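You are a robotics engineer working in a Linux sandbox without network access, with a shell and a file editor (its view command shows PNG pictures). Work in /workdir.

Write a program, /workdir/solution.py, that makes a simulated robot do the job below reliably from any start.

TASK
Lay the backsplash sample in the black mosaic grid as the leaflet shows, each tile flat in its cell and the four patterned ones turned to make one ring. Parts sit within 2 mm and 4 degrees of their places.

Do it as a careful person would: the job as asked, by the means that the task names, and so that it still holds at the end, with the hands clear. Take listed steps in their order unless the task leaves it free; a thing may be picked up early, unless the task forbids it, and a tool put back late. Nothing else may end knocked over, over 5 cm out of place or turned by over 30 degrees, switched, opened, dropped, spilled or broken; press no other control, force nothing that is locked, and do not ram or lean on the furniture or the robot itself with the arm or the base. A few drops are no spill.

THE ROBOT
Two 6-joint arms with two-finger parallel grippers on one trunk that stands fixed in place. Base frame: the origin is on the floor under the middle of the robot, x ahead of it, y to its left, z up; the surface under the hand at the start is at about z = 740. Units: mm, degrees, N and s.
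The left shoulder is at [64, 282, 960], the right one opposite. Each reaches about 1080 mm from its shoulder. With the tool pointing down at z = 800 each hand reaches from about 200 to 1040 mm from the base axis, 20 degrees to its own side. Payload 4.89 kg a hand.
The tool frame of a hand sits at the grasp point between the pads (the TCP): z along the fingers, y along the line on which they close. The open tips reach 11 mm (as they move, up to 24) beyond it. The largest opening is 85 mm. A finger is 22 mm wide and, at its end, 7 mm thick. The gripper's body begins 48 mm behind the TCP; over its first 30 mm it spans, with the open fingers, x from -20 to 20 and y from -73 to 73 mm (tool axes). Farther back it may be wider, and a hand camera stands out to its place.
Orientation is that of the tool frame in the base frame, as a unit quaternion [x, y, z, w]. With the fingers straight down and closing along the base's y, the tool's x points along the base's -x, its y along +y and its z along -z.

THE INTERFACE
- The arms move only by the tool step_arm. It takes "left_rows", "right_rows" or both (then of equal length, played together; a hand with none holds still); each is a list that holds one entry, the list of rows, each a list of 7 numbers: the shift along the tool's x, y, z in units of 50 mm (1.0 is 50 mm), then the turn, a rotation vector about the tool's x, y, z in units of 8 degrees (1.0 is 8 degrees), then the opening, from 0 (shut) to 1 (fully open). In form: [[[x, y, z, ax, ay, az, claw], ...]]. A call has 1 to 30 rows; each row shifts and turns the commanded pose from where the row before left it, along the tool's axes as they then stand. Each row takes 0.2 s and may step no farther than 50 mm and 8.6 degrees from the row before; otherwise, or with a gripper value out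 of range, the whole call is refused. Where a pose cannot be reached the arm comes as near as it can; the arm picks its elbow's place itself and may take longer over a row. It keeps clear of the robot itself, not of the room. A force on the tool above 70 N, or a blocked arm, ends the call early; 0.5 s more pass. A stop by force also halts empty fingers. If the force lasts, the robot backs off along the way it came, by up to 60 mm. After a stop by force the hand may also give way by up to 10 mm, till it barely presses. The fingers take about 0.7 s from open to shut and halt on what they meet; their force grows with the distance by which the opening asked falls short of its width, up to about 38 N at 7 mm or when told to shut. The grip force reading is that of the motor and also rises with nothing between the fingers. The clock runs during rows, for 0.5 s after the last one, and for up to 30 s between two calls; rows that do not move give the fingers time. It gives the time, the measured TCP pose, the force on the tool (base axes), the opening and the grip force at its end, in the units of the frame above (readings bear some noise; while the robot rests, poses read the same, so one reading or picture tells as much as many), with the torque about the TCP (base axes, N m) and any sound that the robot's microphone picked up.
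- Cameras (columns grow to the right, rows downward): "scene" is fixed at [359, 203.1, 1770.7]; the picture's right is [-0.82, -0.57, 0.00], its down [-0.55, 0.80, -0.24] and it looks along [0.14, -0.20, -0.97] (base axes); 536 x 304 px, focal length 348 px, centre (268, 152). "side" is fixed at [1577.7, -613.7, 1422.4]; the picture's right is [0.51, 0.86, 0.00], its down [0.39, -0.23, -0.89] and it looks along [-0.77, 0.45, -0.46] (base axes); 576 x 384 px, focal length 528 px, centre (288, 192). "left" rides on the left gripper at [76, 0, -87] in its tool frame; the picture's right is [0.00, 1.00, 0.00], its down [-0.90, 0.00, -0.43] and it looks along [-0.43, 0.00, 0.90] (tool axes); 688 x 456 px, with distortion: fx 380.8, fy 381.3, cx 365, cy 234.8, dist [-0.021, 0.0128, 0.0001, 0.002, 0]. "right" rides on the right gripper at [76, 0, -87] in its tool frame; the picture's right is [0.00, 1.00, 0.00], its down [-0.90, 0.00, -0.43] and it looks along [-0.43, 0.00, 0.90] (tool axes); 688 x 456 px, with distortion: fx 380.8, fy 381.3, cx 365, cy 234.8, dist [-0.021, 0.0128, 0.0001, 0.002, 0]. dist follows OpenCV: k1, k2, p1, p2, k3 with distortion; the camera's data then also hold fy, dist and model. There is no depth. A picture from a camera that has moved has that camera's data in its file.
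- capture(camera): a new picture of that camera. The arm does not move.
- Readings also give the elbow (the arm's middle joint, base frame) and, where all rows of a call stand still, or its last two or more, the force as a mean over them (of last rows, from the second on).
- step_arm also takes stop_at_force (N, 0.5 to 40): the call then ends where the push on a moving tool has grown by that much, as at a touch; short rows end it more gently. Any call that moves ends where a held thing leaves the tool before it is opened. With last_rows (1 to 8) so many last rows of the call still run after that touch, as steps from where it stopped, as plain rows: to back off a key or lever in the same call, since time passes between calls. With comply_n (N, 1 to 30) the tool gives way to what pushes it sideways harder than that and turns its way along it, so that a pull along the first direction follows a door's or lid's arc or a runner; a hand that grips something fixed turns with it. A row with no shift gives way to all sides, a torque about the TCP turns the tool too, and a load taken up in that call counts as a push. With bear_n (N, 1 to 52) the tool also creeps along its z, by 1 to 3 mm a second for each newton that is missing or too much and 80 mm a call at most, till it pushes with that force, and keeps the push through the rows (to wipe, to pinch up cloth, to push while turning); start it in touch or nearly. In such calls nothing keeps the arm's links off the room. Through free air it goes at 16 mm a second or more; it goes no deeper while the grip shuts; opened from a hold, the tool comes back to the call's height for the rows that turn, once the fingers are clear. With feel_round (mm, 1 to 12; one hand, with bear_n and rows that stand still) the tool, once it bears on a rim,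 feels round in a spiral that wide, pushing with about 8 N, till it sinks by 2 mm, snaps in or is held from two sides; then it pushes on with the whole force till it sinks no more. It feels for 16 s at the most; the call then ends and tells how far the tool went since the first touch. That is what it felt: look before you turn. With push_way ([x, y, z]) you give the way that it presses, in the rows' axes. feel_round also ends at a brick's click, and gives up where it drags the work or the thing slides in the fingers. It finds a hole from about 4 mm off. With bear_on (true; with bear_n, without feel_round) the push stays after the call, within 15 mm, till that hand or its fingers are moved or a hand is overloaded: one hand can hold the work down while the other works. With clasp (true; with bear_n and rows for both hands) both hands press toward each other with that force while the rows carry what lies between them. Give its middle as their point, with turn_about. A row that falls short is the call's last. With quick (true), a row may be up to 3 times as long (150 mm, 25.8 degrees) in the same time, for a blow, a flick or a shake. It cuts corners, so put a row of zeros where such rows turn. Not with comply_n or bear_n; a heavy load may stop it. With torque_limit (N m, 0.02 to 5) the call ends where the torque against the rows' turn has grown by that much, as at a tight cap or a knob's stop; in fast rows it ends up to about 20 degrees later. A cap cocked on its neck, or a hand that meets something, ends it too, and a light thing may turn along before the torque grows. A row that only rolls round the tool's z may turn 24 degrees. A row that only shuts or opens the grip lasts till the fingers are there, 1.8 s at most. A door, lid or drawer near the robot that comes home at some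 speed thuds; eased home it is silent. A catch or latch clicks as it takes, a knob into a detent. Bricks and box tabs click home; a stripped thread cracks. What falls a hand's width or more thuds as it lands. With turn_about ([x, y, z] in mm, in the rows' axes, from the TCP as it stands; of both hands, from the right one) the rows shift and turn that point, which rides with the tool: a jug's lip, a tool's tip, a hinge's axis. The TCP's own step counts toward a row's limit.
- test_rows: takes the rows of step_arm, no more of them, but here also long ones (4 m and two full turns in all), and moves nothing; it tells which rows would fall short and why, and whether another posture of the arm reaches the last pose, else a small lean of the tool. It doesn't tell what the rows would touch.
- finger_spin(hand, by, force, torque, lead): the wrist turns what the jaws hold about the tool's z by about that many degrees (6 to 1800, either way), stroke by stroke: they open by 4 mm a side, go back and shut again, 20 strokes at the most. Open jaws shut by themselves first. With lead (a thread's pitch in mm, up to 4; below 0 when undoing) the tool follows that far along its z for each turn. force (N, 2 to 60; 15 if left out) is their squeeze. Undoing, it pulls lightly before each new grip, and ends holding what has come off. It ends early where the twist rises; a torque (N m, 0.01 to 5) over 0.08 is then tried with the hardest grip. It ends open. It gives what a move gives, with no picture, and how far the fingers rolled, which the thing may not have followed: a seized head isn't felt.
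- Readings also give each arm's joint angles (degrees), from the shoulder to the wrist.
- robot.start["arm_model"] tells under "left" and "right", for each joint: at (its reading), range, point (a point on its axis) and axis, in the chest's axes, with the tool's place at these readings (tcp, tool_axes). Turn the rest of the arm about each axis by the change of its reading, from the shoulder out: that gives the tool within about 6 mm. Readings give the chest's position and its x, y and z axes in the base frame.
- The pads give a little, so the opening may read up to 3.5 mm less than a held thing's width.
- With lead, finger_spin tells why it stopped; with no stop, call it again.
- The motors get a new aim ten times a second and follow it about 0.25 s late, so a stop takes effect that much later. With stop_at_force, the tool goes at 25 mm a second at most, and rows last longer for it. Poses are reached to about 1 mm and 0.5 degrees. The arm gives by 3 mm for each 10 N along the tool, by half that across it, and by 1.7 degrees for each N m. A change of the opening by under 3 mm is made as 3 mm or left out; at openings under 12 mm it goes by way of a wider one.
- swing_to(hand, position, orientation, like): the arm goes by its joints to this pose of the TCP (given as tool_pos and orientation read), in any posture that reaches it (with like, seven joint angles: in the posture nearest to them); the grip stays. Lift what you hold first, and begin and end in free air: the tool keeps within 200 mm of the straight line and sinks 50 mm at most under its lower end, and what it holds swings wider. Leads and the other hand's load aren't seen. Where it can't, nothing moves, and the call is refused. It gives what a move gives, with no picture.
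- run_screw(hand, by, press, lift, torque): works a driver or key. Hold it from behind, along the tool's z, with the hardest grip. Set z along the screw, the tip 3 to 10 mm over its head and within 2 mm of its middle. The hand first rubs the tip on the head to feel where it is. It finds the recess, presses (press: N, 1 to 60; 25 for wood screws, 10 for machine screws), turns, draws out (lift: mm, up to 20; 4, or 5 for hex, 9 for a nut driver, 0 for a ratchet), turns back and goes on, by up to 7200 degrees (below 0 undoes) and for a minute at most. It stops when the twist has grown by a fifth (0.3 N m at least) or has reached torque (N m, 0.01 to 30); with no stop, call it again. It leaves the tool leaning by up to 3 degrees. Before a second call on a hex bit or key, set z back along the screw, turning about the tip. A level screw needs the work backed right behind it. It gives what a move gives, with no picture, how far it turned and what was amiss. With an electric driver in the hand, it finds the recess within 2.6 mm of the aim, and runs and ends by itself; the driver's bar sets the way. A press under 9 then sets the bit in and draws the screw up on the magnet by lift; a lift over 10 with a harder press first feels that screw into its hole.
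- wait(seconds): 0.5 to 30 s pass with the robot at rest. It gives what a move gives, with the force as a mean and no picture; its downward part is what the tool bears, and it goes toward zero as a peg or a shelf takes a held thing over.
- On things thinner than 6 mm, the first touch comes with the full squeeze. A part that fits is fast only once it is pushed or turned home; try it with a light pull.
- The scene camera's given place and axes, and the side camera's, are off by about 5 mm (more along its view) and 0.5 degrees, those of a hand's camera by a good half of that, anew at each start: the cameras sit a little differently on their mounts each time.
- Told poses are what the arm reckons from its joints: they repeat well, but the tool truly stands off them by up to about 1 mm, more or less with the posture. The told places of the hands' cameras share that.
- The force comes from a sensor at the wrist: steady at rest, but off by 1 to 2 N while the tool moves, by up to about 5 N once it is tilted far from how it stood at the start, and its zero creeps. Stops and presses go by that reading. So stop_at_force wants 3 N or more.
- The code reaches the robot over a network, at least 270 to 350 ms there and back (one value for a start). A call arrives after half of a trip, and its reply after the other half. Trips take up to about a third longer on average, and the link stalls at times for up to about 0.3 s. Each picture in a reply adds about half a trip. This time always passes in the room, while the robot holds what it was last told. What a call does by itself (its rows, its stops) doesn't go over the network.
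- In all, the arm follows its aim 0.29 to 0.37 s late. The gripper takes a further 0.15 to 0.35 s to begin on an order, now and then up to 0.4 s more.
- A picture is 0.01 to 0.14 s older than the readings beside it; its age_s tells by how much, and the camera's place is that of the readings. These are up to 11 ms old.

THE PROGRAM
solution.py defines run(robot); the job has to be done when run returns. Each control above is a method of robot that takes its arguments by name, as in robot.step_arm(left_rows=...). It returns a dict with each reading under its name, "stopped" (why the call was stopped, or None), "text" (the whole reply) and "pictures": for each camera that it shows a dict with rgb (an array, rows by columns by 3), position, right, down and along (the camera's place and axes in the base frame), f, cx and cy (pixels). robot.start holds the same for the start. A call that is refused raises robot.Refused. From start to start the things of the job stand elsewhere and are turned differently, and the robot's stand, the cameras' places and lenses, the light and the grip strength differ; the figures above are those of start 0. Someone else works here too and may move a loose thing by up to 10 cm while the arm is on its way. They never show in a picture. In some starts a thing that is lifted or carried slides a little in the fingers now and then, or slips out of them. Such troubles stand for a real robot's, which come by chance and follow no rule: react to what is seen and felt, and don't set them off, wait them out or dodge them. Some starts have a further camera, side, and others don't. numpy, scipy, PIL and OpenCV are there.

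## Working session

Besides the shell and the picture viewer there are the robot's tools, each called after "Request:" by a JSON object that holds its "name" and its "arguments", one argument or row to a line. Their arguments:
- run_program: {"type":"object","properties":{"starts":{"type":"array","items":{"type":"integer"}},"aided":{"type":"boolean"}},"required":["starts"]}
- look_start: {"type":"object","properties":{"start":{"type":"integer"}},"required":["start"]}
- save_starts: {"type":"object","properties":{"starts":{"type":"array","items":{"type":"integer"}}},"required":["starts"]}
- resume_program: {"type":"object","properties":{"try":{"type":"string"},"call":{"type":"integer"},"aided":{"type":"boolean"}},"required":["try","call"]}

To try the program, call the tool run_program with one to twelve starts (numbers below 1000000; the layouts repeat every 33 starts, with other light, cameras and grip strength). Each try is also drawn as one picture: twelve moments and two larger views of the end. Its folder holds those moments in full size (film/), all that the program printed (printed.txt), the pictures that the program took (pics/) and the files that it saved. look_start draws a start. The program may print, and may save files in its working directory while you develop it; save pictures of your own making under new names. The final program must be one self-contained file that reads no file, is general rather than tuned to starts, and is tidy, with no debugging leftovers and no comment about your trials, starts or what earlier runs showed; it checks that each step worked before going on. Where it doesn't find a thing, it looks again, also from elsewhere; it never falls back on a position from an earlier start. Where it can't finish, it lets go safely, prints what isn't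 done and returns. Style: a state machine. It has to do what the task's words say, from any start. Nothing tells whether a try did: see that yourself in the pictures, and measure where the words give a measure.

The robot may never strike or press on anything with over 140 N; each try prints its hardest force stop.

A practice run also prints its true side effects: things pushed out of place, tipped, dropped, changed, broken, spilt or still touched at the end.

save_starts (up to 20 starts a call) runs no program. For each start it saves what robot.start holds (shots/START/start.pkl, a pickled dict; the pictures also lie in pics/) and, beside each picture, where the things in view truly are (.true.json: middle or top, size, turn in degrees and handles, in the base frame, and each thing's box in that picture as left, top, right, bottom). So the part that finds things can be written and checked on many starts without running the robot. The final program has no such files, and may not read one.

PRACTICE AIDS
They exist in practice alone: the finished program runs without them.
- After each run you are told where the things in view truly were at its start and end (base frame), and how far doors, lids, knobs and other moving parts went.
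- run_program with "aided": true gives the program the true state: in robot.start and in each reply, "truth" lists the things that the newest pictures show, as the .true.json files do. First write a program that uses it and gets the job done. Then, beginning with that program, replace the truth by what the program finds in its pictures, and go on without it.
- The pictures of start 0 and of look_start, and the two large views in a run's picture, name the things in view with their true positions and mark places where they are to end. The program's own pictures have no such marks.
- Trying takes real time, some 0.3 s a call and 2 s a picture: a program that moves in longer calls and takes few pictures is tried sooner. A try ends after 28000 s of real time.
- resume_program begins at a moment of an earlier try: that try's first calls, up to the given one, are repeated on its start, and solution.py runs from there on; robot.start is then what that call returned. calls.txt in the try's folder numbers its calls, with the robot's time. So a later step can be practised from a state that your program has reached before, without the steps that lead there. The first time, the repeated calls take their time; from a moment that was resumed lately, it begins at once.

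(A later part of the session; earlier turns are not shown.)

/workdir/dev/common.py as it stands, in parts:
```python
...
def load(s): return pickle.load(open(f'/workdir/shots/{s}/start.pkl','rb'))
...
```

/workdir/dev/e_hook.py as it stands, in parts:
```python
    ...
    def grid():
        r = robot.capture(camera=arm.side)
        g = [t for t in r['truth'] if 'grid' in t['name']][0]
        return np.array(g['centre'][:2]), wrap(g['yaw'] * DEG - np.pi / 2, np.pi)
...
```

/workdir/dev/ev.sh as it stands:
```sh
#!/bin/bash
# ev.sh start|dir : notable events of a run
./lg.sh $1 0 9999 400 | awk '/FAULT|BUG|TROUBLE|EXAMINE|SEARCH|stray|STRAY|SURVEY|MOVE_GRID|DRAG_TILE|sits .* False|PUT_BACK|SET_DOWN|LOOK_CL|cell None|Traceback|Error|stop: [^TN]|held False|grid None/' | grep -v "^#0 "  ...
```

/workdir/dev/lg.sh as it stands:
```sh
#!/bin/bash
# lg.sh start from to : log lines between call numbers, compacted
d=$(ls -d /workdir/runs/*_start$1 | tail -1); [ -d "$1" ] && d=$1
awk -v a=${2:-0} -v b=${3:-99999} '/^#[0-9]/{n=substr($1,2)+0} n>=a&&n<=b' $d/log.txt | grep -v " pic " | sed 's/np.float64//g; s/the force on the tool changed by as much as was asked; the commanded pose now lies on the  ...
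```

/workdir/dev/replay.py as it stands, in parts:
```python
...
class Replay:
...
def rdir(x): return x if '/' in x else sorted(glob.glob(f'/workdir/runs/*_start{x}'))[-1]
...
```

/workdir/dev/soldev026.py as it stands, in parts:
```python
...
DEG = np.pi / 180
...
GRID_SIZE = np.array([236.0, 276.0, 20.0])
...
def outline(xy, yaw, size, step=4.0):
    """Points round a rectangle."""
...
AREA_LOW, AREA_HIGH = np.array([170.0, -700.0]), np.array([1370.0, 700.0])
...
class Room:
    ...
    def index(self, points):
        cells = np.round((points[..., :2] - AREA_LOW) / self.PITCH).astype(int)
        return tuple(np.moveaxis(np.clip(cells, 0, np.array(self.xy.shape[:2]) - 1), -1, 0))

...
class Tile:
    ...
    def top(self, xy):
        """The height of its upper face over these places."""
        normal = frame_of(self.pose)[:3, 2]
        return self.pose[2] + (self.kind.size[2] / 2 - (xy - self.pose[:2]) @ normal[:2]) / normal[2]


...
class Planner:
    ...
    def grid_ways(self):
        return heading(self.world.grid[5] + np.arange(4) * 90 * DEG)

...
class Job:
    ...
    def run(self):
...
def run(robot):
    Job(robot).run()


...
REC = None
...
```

Request:
{"name": "run_program", "arguments": {
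  "starts": [220,221,222,223,224,225,226,227,228,229]
}}

```text
start 220: the program ran to its end; ended at 877 s after 509 calls; force stops 0; side effects: none; picture: runs/026_start220/film.png
truly, at the start (base frame, mm): mosaic grid middle [793.0, -23.0, 750.0], turned -90.0 degrees; patterned tile middle [706.0, 154.0, 745.0], turned -114.0 degrees; long white tile middle [889.0, 148.0, 745.0], turned -10.0 degrees; green tile middle [955.0, 234.0, 745.0], turned 118.0 degrees; blue liner tile middle [674.0, 300.0, 748.0], turned -9.0 degrees; patterned tile middle [703.0, -206.0, 745.0], turned 28.0 degrees; long white tile middle [818.0, -236.0, 745.0], turned -32.0 degrees; green tile middle [797.0, -453.0, 745.0], turned 176.0 degrees; blue liner tile middle [673.0, -346.0, 748.0], turned 3.0 degrees; patterned tile middle [731.0, 239.0, 745.0], turned -2.0 degrees; long white tile middle [834.0, 234.0, 745.0], turned 3.0 degrees; green tile middle [646.0, 234.0, 745.0], turned -15.0 degrees; blue liner tile middle [802.0, 301.0, 748.0], turned -4.0 degrees; patterned tile middle [622.0, -188.0, 745.0], turned 1.0 degrees; long white tile middle [915.0, -438.0, 745.0], turned 151.0 degrees; green tile middle [658.0, -286.0, 745.0], turned -92.0 degrees
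truly, at the end (base frame, mm): mosaic grid middle [789.0, -24.0, 750.0], turned -91.0 degrees; patterned tile middle [763.0, -49.0, 760.0], turned 179.0 degrees; long white tile middle [790.0, 54.0, 760.0], turned -1.0 degrees; green tile middle [867.0, 53.0, 760.0], turned 89.0 degrees; blue liner tile middle [674.0, -75.0, 763.0], turned -91.0 degrees; patterned tile middle [763.0, 2.0, 760.0], turned 89.0 degrees; long white tile middle [867.0, -25.0, 760.0], turned -91.0 degrees; green tile middle [712.0, 55.0, 760.0], turned 179.0 degrees; blue liner tile middle [676.0, 29.0, 763.0], turned 89.0 degrees; patterned tile middle [814.0, -50.0, 760.0], turned -91.0 degrees; long white tile middle [787.0, -102.0, 760.0], turned -1.0 degrees; green tile middle [710.0, -100.0, 760.0], turned -1.0 degrees; blue liner tile middle [904.0, 27.0, 763.0], turned -91.0 degrees; patterned tile middle [815.0, 2.0, 760.0], turned -1.0 degrees; long white tile middle [710.0, -23.0, 760.0], turned 89.0 degrees; green tile middle [865.0, -103.0, 760.0], turned -91.0 degrees
carry: the long white tile left the hand
Done: all tiles are laid.
calls 509 pics 81 t 877 cpu 76

start 221: the program ran to its end; ended at 929 s after 534 calls; force stops 0; side effects: none; picture: runs/026_start221/film.png
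truly, at the start (base frame, mm): mosaic grid middle [810.0, -28.0, 750.0], turned -90.0 degrees; patterned tile middle [741.0, 131.0, 745.0], turned -93.0 degrees; long white tile middle [864.0, 147.0, 745.0], turned 3.0 degrees; green tile middle [619.0, -122.0, 745.0], turned 1.0 degrees; blue liner tile middle [719.0, 297.0, 748.0], turned -14.0 degrees; patterned tile middle [676.0, -205.0, 745.0], turned -10.0 degrees; long white tile middle [792.0, -203.0, 745.0], turned 27.0 degrees; green tile middle [626.0, 15.0, 745.0], turned -87.0 degrees; blue liner tile middle [655.0, -374.0, 748.0], turned 38.0 degrees; patterned tile middle [749.0, 223.0, 745.0], turned 71.0 degrees; long white tile middle [895.0, 221.0, 745.0], turned -8.0 degrees; green tile middle [665.0, 201.0, 745.0], turned 80.0 degrees; blue liner tile middle [913.0, 289.0, 748.0], turned -10.0 degrees; patterned tile middle [811.0, -381.0, 745.0], turned -21.0 degrees; long white tile middle [839.0, -295.0, 745.0], turned 9.0 degrees; green tile middle [663.0, -278.0, 745.0], turned -91.0 degrees
truly, at the end (base frame, mm): mosaic grid middle [805.0, -29.0, 750.0], turned -90.0 degrees; patterned tile middle [831.0, -55.0, 760.0], turned -90.0 degrees; long white tile middle [805.0, 50.0, 760.0], turned 0.0 degrees; green tile middle [883.0, 50.0, 760.0], turned 0.0 degrees; blue liner tile middle [919.0, 23.0, 763.0], turned -90.0 degrees; patterned tile middle [779.0, -54.0, 760.0], turned 180.0 degrees; long white tile middle [727.0, -28.0, 760.0], turned 90.0 degrees; green tile middle [727.0, -106.0, 760.0], turned -91.0 degrees; blue liner tile middle [692.0, 24.0, 763.0], turned 90.0 degrees; patterned tile middle [779.0, -3.0, 760.0], turned 90.0 degrees; long white tile middle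 [805.0, -106.0, 760.0], turned 0.0 degrees; green tile middle [727.0, 49.0, 760.0], turned 90.0 degrees; blue liner tile middle [690.0, -80.0, 763.0], turned -90.0 degrees; patterned tile middle [831.0, -2.0, 760.0], turned 0.0 degrees; long white tile middle [883.0, -29.0, 760.0], turned 90.0 degrees; green tile middle [883.0, -107.0, 760.0], turned -90.0 degrees
pick: the long white tile left the hand
Done: all tiles are laid.
calls 534 pics 85 t 929 cpu 77

start 222: the program ran to its end; ended at 924 s after 498 calls; force stops 0; side effects: none; picture: runs/026_start222/film.png
truly, at the start (base frame, mm): mosaic grid middle [631.0, 40.0, 750.0], turned 174.0 degrees; patterned tile middle [455.0, -91.0, 745.0], turned 5.0 degrees; long white tile middle [453.0, 52.0, 745.0], turned 83.0 degrees; green tile middle [598.0, -150.0, 745.0], turned -91.0 degrees; blue liner tile middle [304.0, -126.0, 748.0], turned 104.0 degrees; patterned tile middle [954.0, 132.0, 745.0], turned -49.0 degrees; long white tile middle [817.0, 12.0, 745.0], turned 90.0 degrees; green tile middle [812.0, -119.0, 745.0], turned 78.0 degrees; blue liner tile middle [956.0, 29.0, 748.0], turned 155.0 degrees; patterned tile middle [295.0, 18.0, 745.0], turned -88.0 degrees; long white tile middle [375.0, 9.0, 745.0], turned 79.0 degrees; green tile middle [388.0, -90.0, 745.0], turned -3.0 degrees; blue liner tile middle [337.0, 216.0, 748.0], turned -96.0 degrees; patterned tile middle [885.0, -72.0, 745.0], turned -177.0 degrees; long white tile middle [828.0, 134.0, 745.0], turned 72.0 degrees; green tile middle [930.0, -152.0, 745.0], turned 24.0 degrees
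truly, at the end (base frame, mm): mosaic grid middle [631.0, 40.0, 750.0], turned 174.0 degrees; patterned tile middle [660.0, 64.0, 760.0], turned -6.0 degrees; long white tile middle [709.0, 32.0, 760.0], turned 84.0 degrees; green tile middle [546.0, -30.0, 760.0], turned -96.0 degrees; blue liner tile middle [569.0, -69.0, 763.0], turned 174.0 degrees; patterned tile middle [608.0, 68.0, 760.0], turned 84.0 degrees; long white tile middle [623.0, -38.0, 760.0], turned 175.0 degrees; green tile middle [701.0, -45.0, 760.0], turned 84.0 degrees; blue liner tile middle [672.0, -79.0, 763.0], turned 174.0 degrees; patterned tile middle [655.0, 11.0, 760.0], turned -96.0 degrees; long white tile middle [553.0, 48.0, 760.0], turned 84.0 degrees; green tile middle [561.0, 125.0, 760.0], turned -6.0 degrees; blue liner tile middle [591.0, 159.0, 763.0], turned -5.0 degrees; patterned tile middle [603.0, 16.0, 760.0], turned 174.0 degrees; long white tile middle [638.0, 117.0, 760.0], turned -6.0 degrees; green tile middle [716.0, 110.0, 760.0], turned -6.0 degrees
drag_tile: the fingers meet nothing within -8.3 mm of the expected height
Done: all tiles are laid.
calls 498 pics 76 t 924 cpu 76

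start 223: the program ran to its end; ended at 866 s after 486 calls; force stops 0; side effects: none; picture: runs/026_start223/film.png
truly, at the start (base frame, mm): mosaic grid middle [827.0, -20.0, 750.0], turned -88.0 degrees; patterned tile middle [764.0, 155.0, 745.0], turned -93.0 degrees; long white tile middle [876.0, 148.0, 745.0], turned 3.0 degrees; green tile middle [644.0, 155.0, 745.0], turned -104.0 degrees; blue liner tile middle [680.0, 309.0, 748.0], turned 7.0 degrees; patterned tile middle [709.0, -185.0, 745.0], turned 174.0 degrees; long white tile middle [833.0, -210.0, 745.0], turned 11.0 degrees; green tile middle [643.0, -261.0, 745.0], turned 82.0 degrees; blue liner tile middle [898.0, -423.0, 748.0], turned 160.0 degrees; patterned tile middle [745.0, 223.0, 745.0], turned 10.0 degrees; long white tile middle [878.0, 225.0, 745.0], turned -5.0 degrees; green tile middle [647.0, 230.0, 745.0], turned -100.0 degrees; blue liner tile middle [822.0, 280.0, 748.0], turned 1.0 degrees; patterned tile middle [728.0, -288.0, 745.0], turned -16.0 degrees; long white tile middle [840.0, -325.0, 745.0], turned 12.0 degrees; green tile middle [697.0, -364.0, 745.0], turned 175.0 degrees
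truly, at the end (base frame, mm): mosaic grid middle [809.0, -10.0, 750.0], turned -91.0 degrees; patterned tile middle [834.0, -36.0, 760.0], turned -91.0 degrees; long white tile middle [808.0, -88.0, 760.0], turned -1.0 degrees; green tile middle [732.0, 69.0, 760.0], turned -90.0 degrees; blue liner tile middle [923.0, 41.0, 763.0], turned 89.0 degrees; patterned tile middle [782.0, -35.0, 760.0], turned 179.0 degrees; long white tile middle [731.0, -8.0, 760.0], turned 89.0 degrees; green tile middle [730.0, -86.0, 760.0], turned 89.0 degrees; blue liner tile middle [922.0, -63.0, 763.0], turned 89.0 degrees; patterned tile middle [783.0, 17.0, 760.0], turned 89.0 degrees; long white tile middle [809.0, 68.0, 760.0], turned -1.0 degrees; green tile middle [887.0, 67.0, 760.0], turned -91.0 degrees; blue liner tile middle [695.0, 43.0, 763.0], turned 90.0 degrees; patterned tile middle [835.0, 16.0, 760.0], turned -1.0 degrees; long white tile middle [886.0, -10.0, 760.0], turned 89.0 degrees; green tile middle [886.0, -88.0, 760.0], turned 179.0 degrees
move_grid: the fingers meet nothing within 4.6 mm of the expected height
Done: all tiles are laid.
Not done: the grid stands 46 mm from its place.
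calls 486 pics 78 t 866 cpu 73

start 224: the program ran to its end; ended at 828 s after 499 calls; force stops 0; side effects: none; picture: runs/026_start224/film.png
truly, at the start (base frame, mm): mosaic grid middle [810.0, -28.0, 750.0], turned -90.0 degrees; patterned tile middle [768.0, 136.0, 745.0], turned -100.0 degrees; long white tile middle [880.0, 154.0, 745.0], turned 3.0 degrees; green tile middle [659.0, 155.0, 745.0], turned -78.0 degrees; blue liner tile middle [692.0, 290.0, 748.0], turned -9.0 degrees; patterned tile middle [790.0, -295.0, 745.0], turned -108.0 degrees; long white tile middle [896.0, -197.0, 745.0], turned 2.0 degrees; green tile middle [646.0, -194.0, 745.0], turned -100.0 degrees; blue liner tile middle [640.0, -386.0, 748.0], turned 76.0 degrees; patterned tile middle [745.0, 223.0, 745.0], turned 4.0 degrees; long white tile middle [965.0, 249.0, 745.0], turned -24.0 degrees; green tile middle [658.0, 231.0, 745.0], turned -88.0 degrees; blue liner tile middle [814.0, 304.0, 748.0], turned -174.0 degrees; patterned tile middle [780.0, -208.0, 745.0], turned -166.0 degrees; long white tile middle [939.0, -311.0, 745.0], turned 63.0 degrees; green tile middle [653.0, -285.0, 745.0], turned 7.0 degrees
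truly, at the end (base frame, mm): mosaic grid middle [801.0, -28.0, 750.0], turned -90.0 degrees; patterned tile middle [826.0, -55.0, 760.0], turned -90.0 degrees; long white tile middle [800.0, 49.0, 760.0], turned 0.0 degrees; green tile middle [723.0, -106.0, 760.0], turned -90.0 degrees; blue liner tile middle [688.0, -80.0, 763.0], turned -90.0 degrees; patterned tile middle [774.0, -3.0, 760.0], turned 90.0 degrees; long white tile middle [801.0, -106.0, 760.0], turned 0.0 degrees; green tile middle [879.0, -107.0, 760.0], turned -90.0 degrees; blue liner tile middle [688.0, 22.0, 763.0], turned 90.0 degrees; patterned tile middle [826.0, -2.0, 760.0], turned 0.0 degrees; long white tile middle [879.0, -29.0, 760.0], turned -90.0 degrees; green tile middle [878.0, 50.0, 760.0], turned -90.0 degrees; blue liner tile middle [914.0, 25.0, 763.0], turned 90.0 degrees; patterned tile middle [774.0, -54.0, 760.0], turned -180.0 degrees; long white tile middle [723.0, -28.0, 760.0], turned 90.0 degrees; green tile middle [723.0, 49.0, 760.0], turned 0.0 degrees
Done: all tiles are laid.
calls 499 pics 82 t 827 cpu 71

start 225: the program ran to its end; ended at 865 s after 474 calls; force stops 0; side effects: none; picture: runs/026_start225/film.png
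truly, at the start (base frame, mm): mosaic grid middle [578.0, -40.0, 750.0], turned 0.0 degrees; patterned tile middle [465.0, -225.0, 745.0], turned 5.0 degrees; long white tile middle [418.0, -63.0, 745.0], turned 93.0 degrees; green tile middle [392.0, -167.0, 745.0], turned 1.0 degrees; blue liner tile middle [249.0, -184.0, 748.0], turned 78.0 degrees; patterned tile middle [768.0, -43.0, 745.0], turned -69.0 degrees; long white tile middle [747.0, 99.0, 745.0], turned -94.0 degrees; green tile middle [770.0, -119.0, 745.0], turned 18.0 degrees; blue liner tile middle [997.0, 36.0, 748.0], turned -91.0 degrees; patterned tile middle [338.0, -63.0, 745.0], turned 15.0 degrees; long white tile middle [376.0, 77.0, 745.0], turned -76.0 degrees; green tile middle [318.0, -202.0, 745.0], turned 0.0 degrees; blue liner tile middle [293.0, 42.0, 748.0], turned -99.0 degrees; patterned tile middle [858.0, -63.0, 745.0], turned -164.0 degrees; long white tile middle [845.0, 55.0, 745.0], turned -87.0 degrees; green tile middle [934.0, -158.0, 745.0], turned -64.0 degrees
truly, at the end (base frame, mm): mosaic grid middle [578.0, -40.0, 750.0], turned 0.0 degrees; patterned tile middle [604.0, -14.0, 760.0], turned 0.0 degrees; long white tile middle [656.0, -41.0, 760.0], turned 90.0 degrees; green tile middle [500.0, 38.0, 760.0], turned 0.0 degrees; blue liner tile middle [526.0, -155.0, 763.0], turned 0.0 degrees; patterned tile middle [604.0, -66.0, 760.0], turned -90.0 degrees; long white tile middle [578.0, 38.0, 760.0], turned 180.0 degrees; green tile middle [500.0, -118.0, 760.0], turned 0.0 degrees; blue liner tile middle [527.0, 73.0, 763.0], turned 180.0 degrees; patterned tile middle [552.0, -14.0, 760.0], turned 90.0 degrees; long white tile middle [578.0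, -118.0, 760.0], turned 0.0 degrees; green tile middle [656.0, 38.0, 760.0], turned 0.0 degrees; blue liner tile middle [631.0, 74.0, 763.0], turned 180.0 degrees; patterned tile middle [552.0, -66.0, 760.0], turned -180.0 degrees; long white tile middle [500.0, -40.0, 760.0], turned -90.0 degrees; green tile middle [656.0, -118.0, 760.0], turned -90.0 degrees
Done: all tiles are laid.
calls 474 pics 72 t 865 cpu 69

start 226: the program ran to its end; ended at 1050 s after 555 calls; force stops 0; side effects: none; picture: runs/026_start226/film.png
truly, at the start (base frame, mm): mosaic grid middle [628.0, 10.0, 750.0], turned 0.0 degrees; patterned tile middle [458.0, -13.0, 745.0], turned 21.0 degrees; long white tile middle [448.0, 127.0, 745.0], turned -100.0 degrees; green tile middle [453.0, -107.0, 745.0], turned 6.0 degrees; blue liner tile middle [289.0, -124.0, 748.0], turned -85.0 degrees; patterned tile middle [1032.0, 72.0, 745.0], turned -161.0 degrees; long white tile middle [791.0, 129.0, 745.0], turned 84.0 degrees; green tile middle [820.0, -138.0, 745.0], turned -105.0 degrees; blue liner tile middle [1002.0, -141.0, 748.0], turned -93.0 degrees; patterned tile middle [368.0, -68.0, 745.0], turned 6.0 degrees; long white tile middle [373.0, 48.0, 745.0], turned 90.0 degrees; green tile middle [369.0, -156.0, 745.0], turned -35.0 degrees; blue liner tile middle [316.0, 109.0, 748.0], turned -93.0 degrees; patterned tile middle [915.0, -6.0, 745.0], turned 54.0 degrees; long white tile middle [908.0, 108.0, 745.0], turned 79.0 degrees; green tile middle [922.0, -119.0, 745.0], turned -83.0 degrees
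truly, at the end (base frame, mm): mosaic grid middle [628.0, 10.0, 750.0], turned 0.0 degrees; patterned tile middle [602.0, 36.0, 760.0], turned 90.0 degrees; long white tile middle [628.0, -68.0, 760.0], turned -180.0 degrees; green tile middle [550.0, 88.0, 760.0], turned 0.0 degrees; blue liner tile middle [575.0, 125.0, 763.0], turned 0.0 degrees; patterned tile middle [654.0, -16.0, 760.0], turned -89.0 degrees; long white tile middle [550.0, 10.0, 760.0], turned 90.0 degrees; green tile middle [550.0, -69.0, 760.0], turned -90.0 degrees; blue liner tile middle [681.0, -104.0, 763.0], turned -180.0 degrees; patterned tile middle [654.0, 36.0, 760.0], turned 0.0 degrees; long white tile middle [706.0, 10.0, 760.0], turned 90.0 degrees; green tile middle [706.0, 88.0, 760.0], turned 0.0 degrees; blue liner tile middle [577.0, -104.0, 763.0], turned -180.0 degrees; patterned tile middle [602.0, -17.0, 760.0], turned 180.0 degrees; long white tile middle [628.0, 88.0, 760.0], turned 0.0 degrees; green tile middle [706.0, -68.0, 760.0], turned -90.0 degrees
pick: the fingers get no hold on the long white tile
carry: the long white tile left the hand
Done: all tiles are laid.
calls 555 pics 86 t 1050 cpu 87

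start 227: the program ran to its end; ended at 996 s after 573 calls; force stops 0; side effects: none; picture: runs/026_start227/film.png
truly, at the start (base frame, mm): mosaic grid middle [820.0, -29.0, 750.0], turned -87.0 degrees; patterned tile middle [628.0, 47.0, 745.0], turned -155.0 degrees; long white tile middle [849.0, 159.0, 745.0], turned 2.0 degrees; green tile middle [745.0, 148.0, 745.0], turned -141.0 degrees; blue liner tile middle [706.0, 301.0, 748.0], turned 14.0 degrees; patterned tile middle [763.0, -198.0, 745.0], turned -96.0 degrees; long white tile middle [859.0, -199.0, 745.0], turned -5.0 degrees; green tile middle [679.0, -405.0, 745.0], turned -31.0 degrees; blue liner tile middle [704.0, -333.0, 748.0], turned -2.0 degrees; patterned tile middle [653.0, 167.0, 745.0], turned -20.0 degrees; long white tile middle [861.0, 231.0, 745.0], turned 3.0 degrees; green tile middle [626.0, -85.0, 745.0], turned -4.0 degrees; blue liner tile middle [878.0, 301.0, 748.0], turned -1.0 degrees; patterned tile middle [757.0, -276.0, 745.0], turned 97.0 degrees; long white tile middle [921.0, -341.0, 745.0], turned 81.0 degrees; green tile middle [680.0, -266.0, 745.0], turned 81.0 degrees
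truly, at the end (base frame, mm): mosaic grid middle [815.0, -29.0, 750.0], turned -87.0 degrees; patterned tile middle [790.0, -55.0, 760.0], turned -177.0 degrees; long white tile middle [819.0, -106.0, 760.0], turned 3.0 degrees; green tile middle [888.0, 54.0, 760.0], turned -177.0 degrees; blue liner tile middle [699.0, 16.0, 763.0], turned 93.0 degrees; patterned tile middle [842.0, -53.0, 760.0], turned -87.0 degrees; long white tile middle [738.0, -33.0, 760.0], turned -87.0 degrees; green tile middle [732.0, 44.0, 760.0], turned 3.0 degrees; blue liner tile middle [931.0, -75.0, 763.0], turned -87.0 degrees; patterned tile middle [839.0, -2.0, 760.0], turned 3.0 degrees; long white tile middle [810.0, 49.0, 760.0], turned 3.0 degrees; green tile middle [741.0, -110.0, 760.0], turned 3.0 degrees; blue liner tile middle [925.0, 30.0, 763.0], turned 93.0 degrees; patterned tile middle [787.0, -5.0, 760.0], turned 93.0 degrees; long white tile middle [892.0, -25.0, 760.0], turned 93.0 degrees; green tile middle [897.0, -103.0, 760.0], turned 93.0 degrees
lay: the patterned tile stays 4.4 mm short of its place
lay: the patterned tile stays 4.2 mm short of its place
lay: the patterned tile stays 4.2 mm short of its place
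Done: all tiles are laid.
calls 573 pics 89 t 996 cpu 78

start 228: the program ran to its end; ended at 1078 s after 589 calls; force stops 0; side effects: none; picture: runs/026_start228/film.png
truly, at the start (base frame, mm): mosaic grid middle [698.0, -35.0, 750.0], turned -45.0 degrees; patterned tile middle [554.0, 57.0, 745.0], turned -46.0 degrees; long white tile middle [636.0, 139.0, 745.0], turned 45.0 degrees; green tile middle [492.0, 4.0, 745.0], turned -49.0 degrees; blue liner tile middle [441.0, 178.0, 748.0], turned -134.0 degrees; patterned tile middle [878.0, -110.0, 745.0], turned -173.0 degrees; long white tile middle [955.0, -41.0, 745.0], turned 28.0 degrees; green tile middle [778.0, -221.0, 745.0], turned -23.0 degrees; blue liner tile middle [934.0, -315.0, 748.0], turned -17.0 degrees; patterned tile middle [790.0, 193.0, 745.0], turned 96.0 degrees; long white tile middle [594.0, 228.0, 745.0], turned 41.0 degrees; green tile middle [452.0, 81.0, 745.0], turned -46.0 degrees; blue liner tile middle [500.0, 136.0, 748.0], turned 163.0 degrees; patterned tile middle [825.0, -278.0, 745.0], turned -129.0 degrees; long white tile middle [962.0, -173.0, 745.0], turned 40.0 degrees; green tile middle [881.0, -384.0, 745.0], turned -58.0 degrees
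truly, at the end (base frame, mm): mosaic grid middle [698.0, -35.0, 750.0], turned -45.0 degrees; patterned tile middle [735.0, -36.0, 760.0], turned -45.0 degrees; long white tile middle [753.0, -90.0, 760.0], turned 45.0 degrees; green tile middle [698.0, 75.0, 760.0], turned -45.0 degrees; blue liner tile middle [654.0, -152.0, 763.0], turned -45.0 degrees; patterned tile middle [697.0, 1.0, 760.0], turned 45.0 degrees; long white tile middle [643.0, -91.0, 760.0], turned -45.0 degrees; green tile middle [698.0, -146.0, 760.0], turned -45.0 degrees; blue liner tile middle [582.0, -79.0, 763.0], turned -45.0 degrees; patterned tile middle [661.0, -35.0, 760.0], turned 135.0 degrees; long white tile middle [643.0, 20.0, 760.0], turned 45.0 degrees; green tile middle [588.0, -35.0, 760.0], turned -46.0 degrees; blue liner tile middle [742.0, 81.0, 763.0], turned 135.0 degrees; patterned tile middle [698.0, -73.0, 760.0], turned -135.0 degrees; long white tile middle [753.0, 20.0, 760.0], turned -45.0 degrees; green tile middle [808.0, -36.0, 760.0], turned -45.0 degrees
carry: the patterned tile left the hand
carry: the long white tile left the hand
drag_tile: the fingers meet nothing within 8.5 mm of the expected height
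drag_tile: the fingers meet nothing within 7.0 mm of the expected height
Done: all tiles are laid.
calls 589 pics 92 t 1077 cpu 109

start 229: the program ran to its end; ended at 1096 s after 620 calls; force stops 0; side effects: none; picture: runs/026_start229/film.png
truly, at the start (base frame, mm): mosaic grid middle [860.0, -28.0, 750.0], turned -90.0 degrees; patterned tile middle [811.0, 138.0, 745.0], turned -104.0 degrees; long white tile middle [962.0, 154.0, 745.0], turned -4.0 degrees; green tile middle [704.0, 147.0, 745.0], turned -144.0 degrees; blue liner tile middle [761.0, 315.0, 748.0], turned -16.0 degrees; patterned tile middle [703.0, -195.0, 745.0], turned -86.0 degrees; long white tile middle [899.0, -200.0, 745.0], turned -7.0 degrees; green tile middle [839.0, -388.0, 745.0], turned -10.0 degrees; blue liner tile middle [702.0, -372.0, 748.0], turned -122.0 degrees; patterned tile middle [842.0, 229.0, 745.0], turned 4.0 degrees; long white tile middle [947.0, 231.0, 745.0], turned -8.0 degrees; green tile middle [700.0, 238.0, 745.0], turned -11.0 degrees; blue liner tile middle [937.0, 304.0, 748.0], turned -1.0 degrees; patterned tile middle [785.0, -238.0, 745.0], turned 153.0 degrees; long white tile middle [920.0, -387.0, 745.0], turned -90.0 degrees; green tile middle [694.0, -285.0, 745.0], turned -91.0 degrees
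truly, at the end (base frame, mm): mosaic grid middle [857.0, -22.0, 750.0], turned -90.0 degrees; patterned tile middle [831.0, -48.0, 760.0], turned -180.0 degrees; long white tile middle [935.0, -21.0, 760.0], turned -90.0 degrees; green tile middle [934.0, 56.0, 760.0], turned -180.0 degrees; blue liner tile middle [743.0, 29.0, 763.0], turned -89.0 degrees; patterned tile middle [883.0, -48.0, 760.0], turned -90.0 degrees; long white tile middle [856.0, 56.0, 760.0], turned 0.0 degrees; green tile middle [935.0, -99.0, 760.0], turned 0.0 degrees; blue liner tile middle [971.0, -74.0, 763.0], turned -90.0 degrees; patterned tile middle [883.0, 4.0, 760.0], turned 0.0 degrees; long white tile middle [857.0, -100.0, 760.0], turned 0.0 degrees; green tile middle [778.0, 55.0, 760.0], turned 0.0 degrees; blue liner tile middle [744.0, -74.0, 763.0], turned -90.0 degrees; patterned tile middle [831.0, 4.0, 760.0], turned 90.0 degrees; long white tile middle [779.0, -22.0, 760.0], turned -90.0 degrees; green tile middle [779.0, -100.0, 760.0], turned -90.0 degrees
carry: the patterned tile left the hand
pick: the long white tile left the hand
Done: all tiles are laid.
calls 620 pics 98 t 1096 cpu 97
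```

```bash
cd /workdir/dev; ./lg.sh 223 0 700 200 | grep -n -A14 "MOVE_GRID" | grep -v "pic\|settled" | cut -c1-200 | head -90
```

```text
28:#47 t=100 MOVE_GRID Drag None ('right' 'hook' 4 90) [736.0 -21.9 778.7 -88.0] shift [-74.0 -2.6]
29-   grid [827.6 -18.7 750.0 -0.0 -0.1 92.0] n 1062 share 0.98 
30-   notice 3 known [4 4 4 4] errs []
32-   #55 stop: stopped in row 7 (right hand): TOUCH [] [736.8 -22.1 783.3] F [1.8 -1.2 0.1] w 0.0
33-   feel 13.6 at [736.8 -22.1 783.3 0.1 0.1 -88.2] F [1.8 -1.2 0.1]
34-  TROUBLE the fingers meet nothing within 4.6 mm of the expected height
35-#55 t=133 RECOVER 
36:#56 t=135 MOVE_GRID Drag None ('left' 'hook' 4 90) [736.2 -22.0 778.7 -88.0] shift [-74.0 -2.6]
37-   grid None
38-   grid None
39-   grid [855.7 -9.0 749.9 -0.0 -0.0 89.5] n 878 share 0.95 
40-   notice 3 known [4 4 4 4] errs []
41:#62 t=140 MOVE_GRID Drag None ('right' 'hook' 4 90) [764.2 -8.1 778.7 -90.5] shift [-99.0 0.9]
42-   grid [855.6 -9.2 749.8 -0.1 -0.1 89.4] n 1002 share 0.93 
43-   notice 1 known [4 4 4 4] errs []
45-   #70 stop: stopped in row 8 (right hand): TOUCH [] [763.9 -8.6 779.4] F [0.6 -1.0 0.5] w 0.0
46-   feel 9.7 at [763.9 -8.6 779.4 0.2 0.1 -90.8] F [0.6 -1.0 0.5]
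47-   grid [758.1 -9.0 749.8 -0.0 -0.0 89.1] n 867 share 0.93 
48-#77 t=168 PICK patterned [709.4 -183.4 745.0 173.9] ('right' 2 0) open 60.0 cost 0 -> cell 1
49-   notice 2 known [4 4 4 4] errs []
50-   regrasp [709.4 -184.2 764.2 -6.2] open 60.0 cost 0 
52-   feel -0.3 at [709.6 -184.3 763.9 -0.2 -0.1 -6.0] F [1.1 -0.8 -1.1]
53-#85 t=183 CARRY 
54-   held True [-0.2 0.2 -19.3 -0.0 -0.0 -0.3] 
55-   grid [758.1 -9.2 750.1 -0.1 -0.1 89.1] n 431 share 0.94 
--
355:#466 t=830 MOVE_GRID Shove None ('right' 'shove' 1 0 0) [601.4 -6.6 755.2 -0.9] shift [63.0 -1.0]
356-   grid [758.0 -9.0 749.6 0.0 -0.1 89.1] n 267 share 0.85 
357-   notice 0 known [0 0 0 0] errs []
359-   feel -1.0 at [600.5 -6.9 754.2 -0.3 -0.3 -1.0] F [0.3 -0.9 -0.5]
360-   grid [809.5 -8.4 749.6 0.0 0.2 89.1] n 319 share 0.91 
361-#478 t=854 INSPECT 
362-   grid [809.7 -9.0 749.4 -0.0 -0.2 89.3] n 244 share 0.78 
363-   sits 12 None mis None None
364-   sits 14 None mis None None
365-   grid [809.9 -9.1 749.3 -0.1 -0.2 89.3] n 242 share 0.81 
366-#484 t=860 RETURN_GRID 
367-#484 t=860 FINISH 
```

```bash
cd /workdir/dev; for s in 222 227 228 226; do echo == $s; ./ev.sh $s 170 | grep -v TOUCH; done
```

```text
== 222
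#119 t=244 DRAG_TILE Drag ('patterned' [953.5 131.6 745.0 -49.0] False) ('left' 0 0 15) [956.6 136.9 775.9 13.4 6.8 72.1] shift [-39.4 6.9]
#122 t=249 DRAG_TILE Drag ('patterned' [955.5 131.8 745.0 -48.9] False) ('left' 0 0 26) [955.0 131.6 776.1 23.1 11.9 27.2] shift [-39.4 6.9]
#396 t=722 DRAG_TILE Drag ('blue liner' [957.6 29.5 748.0 155.5] False) ('left' 0 7 26) [954.3 23.3 782.1 23.8 -10.4 -23.5] shift [-68.9 57.9]
#432 t=794 DRAG_TILE Drag ('blue liner' [989.7 -36.0 748.0 163.1] False) ('right' 0 -7 34) [988.1 -27.7 782.7 31.4 13.0 67.5] shift [-103.4 -37.6]
  TROUBLE the fingers meet nothing within -8.3 mm of the expected height
#440 t=814 DRAG_TILE Drag ('blue liner' [989.7 -36.0 748.0 163.1] False) ('right' 41 -7 26) [952.0 -17.6 782.1 24.0 9.9 22.5] shift [-103.4 -37.6]
#443 t=819 DRAG_TILE Drag ('blue liner' [989.2 -37.9 748.0 160.6] False) ('right' 41 -7 26) [952.4 -17.8 782.1 24.0 9.9 22.4] shift [-103.4 -37.6]
#454 t=846 DRAG_TILE Drag ('blue liner' [982.6 -46.3 748.0 170.2] False) ('right' 0 -7 26) [980.0 -41.0 780.4 24.1 9.8 112.1] shift [-94.0 -34.2]
== 227
#46 t=92 PICK patterned [628.7 47.9 745.0 -154.6] ('left' 0 0) -> cell None
#64 t=150 PICK green [631.8 -83.5 745.0 85.6] ('right' 0 0) -> cell None
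#82 t=185 MOVE_GRID Drag None ('right' 'hook' 4 -90) [728.8 -32.8 778.7 93.3] shift [-68.9 -4.0]
  TROUBLE the patterned tile stays 4.4 mm short of its place
  TROUBLE the patterned tile stays 4.2 mm short of its place
  TROUBLE the patterned tile stays 4.2 mm short of its place
#151 t=291 PUT_BACK 
#153 t=293 SET_DOWN 
#157 t=302 SEARCH [760.0 -199.0]['patterned']
   sits 15 False mis 7.1 None
#534 t=932 EXAMINE [('blue liner' [871.0 -77.0])]
#552 t=957 MOVE_GRID Shove None ('right' 'shove' 1 0 0) [597.4 -40.7 755.2 3.2] shift [74.3 4.2]
== 228
   #81 stop: stopped in row 11 (right hand): the held thing left the tool; the commanded pose is now the measured one [] [662.4 -35.1 812.0] F [1.7 -1.8 0.0] w 8.1
  TROUBLE the patterned tile left the hand
#82 t=180 SEARCH [662.0 -35.0]['patterned']
#85 t=183 EXAMINE [('patterned' [695.0 -40.0]) ('patterned' [780.0 182.0])]
   sits 0 False mis None None
   sits 0 False mis None None
   stray [693.6 -42.5 769.7 2.7 9.8 154.9] 
#91 t=194 PICK patterned STRAY [693.6 -42.5 769.7 2.7 9.8 154.9] ('left' 2 0) -> cell 3
   see_stray True [693.8 -41.2 769.5 2.7 9.6 155.3] 
   #172 stop: stopped in row 6 (left hand): the held thing left the tool; the commanded pose is now the measured one [] [647.3 121.6 811.8] F [0.8 0.6 0.0] w 0.0
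  TROUBLE the long white tile left the hand
#173 t=335 SEARCH [647.0 122.0]['long white']
#176 t=337 DRAG_TILE Drag ('long white' [620.2 178.9 745.0 45.2] False) ('left' 0 0 0) [620.2 178.9 773.7 0.0 -0.0 -23.3] shift [-15.0 26.0]
  TROUBLE the fingers meet nothing within 8.5 mm of the expected height
#182 t=352 DRAG_TILE Drag ('long white' [620.2 178.9 745.0 45.2] False) ('right' 0 0 0) [620.2 178.9 773.7 46.9] shift [-15.0 26.0]
#185 t=357 SEARCH [650.0 220.0]['long white']
#188 t=360 EXAMINE [('long white' [638.0 142.0])]
   stray [635.7 139.3 745.2 -0.8 0.0 45.3] 
#194 t=369 DRAG_TILE Drag ('long white' [619.1 177.3 745.0 45.0] False) ('right' 0 0 0) [619.1 177.3 773.7 46.9] shift [-15.0 26.0]
  TROUBLE the fingers meet nothing within 7.0 mm of the expected height
#202 t=391 DRAG_TILE Drag ('long white' [619.1 177.3 745.0 45.0] False) ('left' 0 0 15) [623.2 175.6 775.7 13.8 -6.0 -23.5] shift [-15.0 26.0]
#205 t=397 SEARCH [619.0 177.0]['long white']
#208 t=400 EXAMINE [('long white' [618.0 178.0]) ('long white' [935.0 -35.0]) ('long white' [972.0 72.0])]
   grid None
   stray [620.3 176.5 750.8 -14.9 -0.6 44.8] 
#214 t=410 DRAG_TILE Drag ('long white' [620.3 176.5 750.8 -14.9 -0.6 44.8] True) ('left' 0 0 15) [624.4 174.8 781.7 13.8 -6.0 -23.5] shift [-20.8 12.0]
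#224 t=434 EXAMINE [('long white' [610.0 183.0])]
#230 t=440 DRAG_TILE Drag ('long white' [612.0 183.6 745.0 45.0] False) ('left' 0 0 0) [612.0 183.6 773.7 0.0 -0.0 -23.2] shift [-3.5 19.7]
#241 t=461 PICK long white STRAY [635.7 139.3 745.2 -0.8 0.0 45.3] ('left' 0 0) -> cell 7
   see_stray True [635.8 139.0 745.1 -0.6 0.2 45.2] 
#291 t=539 DRAG_TILE Drag ('long white' [954.2 -39.5 745.0 27.8] False) ('right' 0 0 26) [953.7 -39.7 776.1 23.9 10.2 23.0] shift [-69.3 -40.0]
#294 t=545 DRAG_TILE Drag ('long white' [954.7 -40.5 745.0 27.7] False) ('right' 0 0 26) [954.3 -40.7 776.1 23.9 10.2 23.0] shift [-69.3 -40.0]
#330 t=617 DRAG_TILE Drag ('long white' [961.4 -175.1 745.0 40.2] False) ('right' 0 0 15) [965.7 -173.9 775.7 14.5 3.9 15.2] shift [-39.4 6.9]
#333 t=623 DRAG_TILE Drag ('long white' [962.2 -173.7 745.0 40.2] False) ('right' 0 0 15) [966.5 -172.5 775.7 14.5 4.0 15.3] shift [-40.0 0.0]
#542 t=984 DRAG_TILE Drag ('blue liner' [989.9 503.7 748.0 45.5] False) ('left' 0 -7 15) [999.3 499.1 781.7 14.9 1.3 5.1] shift [-39.4 -6.9]
#547 t=994 DRAG_TILE Drag ('blue liner' [1018.1 -221.2 748.0 53.3] False) ('right' 0 -7 26) [1023.2 -225.5 782.1 25.5 5.3 11.7] shift [-88.6 15.6]
== 226
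#97 t=211 DRAG_TILE Drag ('patterned' [913.8 -5.8 745.0 53.9] False) ('right' 0 0 15) [917.8 -3.9 775.7 13.5 6.5 25.9] shift [-47.0 17.1]
#136 t=293 DRAG_TILE Drag ('patterned' [1030.5 71.8 745.0 -161.6] False) ('left' 15 0 42) [1010.5 63.1 776.1 41.3 7.5 -34.7] shift [-145.5 -122.1]
#140 t=303 DRAG_TILE Drag ('patterned' [1032.6 71.6 745.0 -160.3] False) ('left' 15 15 42) [1016.7 54.1 776.1 41.3 7.5 55.3] shift [-164.5 -95.0]
  TROUBLE the fingers get no hold on the long white tile
#189 t=402 SEARCH [447.0 127.0]['long white']
#265 t=530 DRAG_TILE Drag ('long white' [907.4 108.1 745.0 79.3] False) ('left' 0 0 15) [910.8 111.0 775.7 11.5 9.6 39.8] shift [-23.0 -19.3]
   #287 stop: stopped in row 5 (left hand): the held thing left the tool; the commanded pose is now the measured one [] [792.1 88.5 811.6] F [0.1 -0.2 0.2] w 4.7
  TROUBLE the long white tile left the hand
#288 t=578 SEARCH [792.0 88.0]['long white']
   sits 11 False mis 4.9 None
#357 t=693 EXAMINE [('green' [549.0 -68.0])]
   sits 11 False mis 4.0 None
   sits 11 False mis 2.6 None
   stray [546.4 -68.1 763.0 -0.5 5.8 0.1] 
#363 t=702 DRAG_TILE Drag ('green' [546.4 -68.1 763.0 -0.5 5.8 0.1] True) ('left' 0 0 0) [546.4 -68.1 791.8 0.0 -0.0 -45.1] shift [8.9 1.1]
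#373 t=724 EXAMINE [('green' [551.0 -68.0])]
   grid None
   grid None
#511 t=961 DRAG_TILE Drag ('blue liner' [1000.4 -141.0 748.0 86.4] False) ('right' 0 -7 26) [1006.9 -141.6 782.1 24.9 7.4 16.5] shift [-90.0 0.0]
#514 t=965 DRAG_TILE Drag ('blue liner' [1002.0 -142.5 748.0 86.9] False) ('right' 0 -7 26) [1008.5 -143.0 782.1 24.9 7.3 16.4] shift [-90.0 0.0]
```

```bash
cd /workdir/dev; sed -n 110,165p parts/40_room.py; cat > t44.py <<'E'
import sys, pickle, copy, numpy as np, time
import soldev026 as S
from replay import Replay, rdir
wb=S.Planner.way_back
def way_back(p,shift):
    out=wb(p,shift)
    arms=p.arms; rob=[a.robot for a in arms]; rd=arms[0].readings; pics=rd.pop('pictures',None)
    for a in arms: a.robot=None
    pickle.dump((p,shift),open(f'cache/p223_{len(S.REC.calls)}.pkl','wb'))
    for a,r in zip(arms,rob): a.robot=r
    rd['pictures']=pics
    print(len(S.REC.calls), shift, out and out.shift, flush=True)
    return out
S.Planner.way_back=way_back
S.run(Replay(rdir('223')))
E
time python3 t44.py
```

```text
        self.xy = np.stack(np.meshgrid(*axes, indexing="ij"), -1)
        top = np.zeros(self.xy.shape[:2])
        np.maximum.at(top, self.index(points), points[:, 2])
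        top = ndimage.grey_closing(top, 7)
        top = np.minimum(top, ndimage.rank_filter(top, -16, 11) + 10)
        parts = ndimage.label(ndimage.binary_opening(top > 0, np.ones((3, 3))))[0]
        large = (parts > 0) & (np.bincount(parts.ravel())[parts] >= 20)
        self.top = top * ndimage.binary_dilation(large, np.ones((3, 3)))
        heights = self.LAYER * np.arange(56, dtype=np.float32)
        free = (self.top + self.LAYER / 2 < TABLE_Z + heights[:, None, None]).astype(np.uint8)
        level = np.array([cv2.distanceTransform(layer, cv2.DIST_L2, cv2.DIST_MASK_PRECISE) for layer in free])
        level = np.minimum(level, 400) * self.PITCH
        self.distance = np.dstack([np.hypot(level[:k + 1], z - heights[:k + 1, None, None]).min(0)
                                   for k, z in enumerate(heights)])
        self.inland = self.usable = self.firm = np.zeros_like(top)

    def index(self, points):
        cells = np.round((points[..., :2] - AREA_LOW) / self.PITCH).astype(int)
        return tuple(np.moveaxis(np.clip(cells, 0, np.array(self.xy.shape[:2]) - 1), -1, 0))

    def room_round(self, points):
        """How far the points are from anything that stands there."""
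        cells = (points - np.r_[AREA_LOW, TABLE_Z]) / (self.PITCH, self.PITCH, self.LAYER)
        return ndimage.map_coordinates(self.distance, np.moveaxis(cells, -1, 0), order=1, mode="nearest")

    def hidden(self, eye, points):
        """Which points have something standing between them and the eye."""
        top, hidden = ndimage.grey_dilation(self.top, 3), False
        for z in np.arange(TABLE_Z + 55, min(top.max(), eye[2]), 12):
            share = (z - points[..., 2:]) / (eye[2] - points[..., 2:])
            hidden = hidden | (top[self.index(points + share * (eye - points))] >= z)
        return hidden | np.zeros(points.shape[:-1], bool)

    def map_bench(self, views, things):
        """Notes how far each spot lies inside the bench's top and inside the part in use, and which spots
        surely belong to it although the floor may have the same colour."""
        charts = [Chart(view, TABLE_Z, AREA_LOW, AREA_HIGH + 1, self.PITCH, self.hidden) for view in views]
        votes = sum(chart.shades(view.bench)["bench"] for chart, view in zip(charts, views))
        bench = votes > 0.5 * sum(chart.seen.astype(int) for chart in charts)
        for pose, size in things:
            bench |= gap_to(self.xy, pose, size) < 3
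        bench = ndimage.binary_closing(ndimage.binary_opening(bench), iterations=4) & (self.top == 0)
        parts = ndimage.label(bench)[0]
        bench = parts == parts[self.index(things[0][0])]
        rims = np.vstack([outline(pose, pose[5], size) for pose, size in things])
        hull = ConvexHull(rims).equations
        in_use = (self.xy @ hull[:, :2].T + hull[:, 2]).max(-1) < 12
        self.firm = np.all([bench, *(self.xy @ normal < offset for normal, offset in bench_sides(charts, rims))], 0)
        self.inland = ndimage.distance_transform_edt(bench) * self.PITCH
        self.usable = ndimage.distance_transform_edt(bench & in_use) * self.PITCH


move_grid: the fingers meet nothing within 4.6 mm of the expected height
466 [97.45342529 -0.16042259] [62.99244765 -0.9754684 ]
484 [45.94090689 -0.78589879] None
Done: all tiles are laid.
Not done: the grid stands 46 mm from its place.
calls 486 pics 78 t 866 cpu 60
real	0m55.355s
user	0m59.915s
sys	0m0.987s
```

```bash
cd /workdir/dev; cat > t45.py <<'E'
import sys, pickle, numpy as np, cv2
import soldev026 as S
from soldev026 import *
p,sh=pickle.load(open('cache/p223_484.pkl','rb')); w=p.world; room=w.room; grid=w.grid
way=p.grid_ways()[np.argmax(p.grid_ways()[:,0])]; steps=np.arange(0,100,5.)
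foot, rim = (outline(grid, grid[5], GRID_SIZE[:2] + more) + steps[:, None, None] * way for more in (-8, 10))
print((~room.firm[room.index(foot)]).sum(1), (room.top[room.index(rim)] > 0).sum(1))
img=np.zeros(room.top.shape+(3,),np.uint8); img[room.firm>0]=(60,120,160); img[room.top>0]=np.stack([np.clip(room.top[room.top>0]-740+60,0,255)]*3,-1)
img=cv2.resize(img,None,fx=4,fy=4,interpolation=cv2.INTER_NEAREST)
for g,c in ((grid,(0,255,0)),(np.array([827,-20,0,0,0,92*DEG]),(0,0,255)),(np.array([855.7,-9,0,0,0,89.5*DEG]),(255,0,0))):
    for q in outline(g,g[5],GRID_SIZE[:2]): cv2.circle(img,tuple(((q-AREA_LOW)/5*4+2)[::-1].astype(int)),1,c,-1)
cv2.imwrite('o.png',img[::-1,::-1][100:700,100:1020])
E
python3 t45.py
```

```text
[ 0  0  4 22 40 56 66 69 71 73 76 79 81 83 86 89 91 93 97 99] [ 0  0  0  0  0  0  0  0  0  0  0  0  0  0  0  2 13 15 16 34]
```

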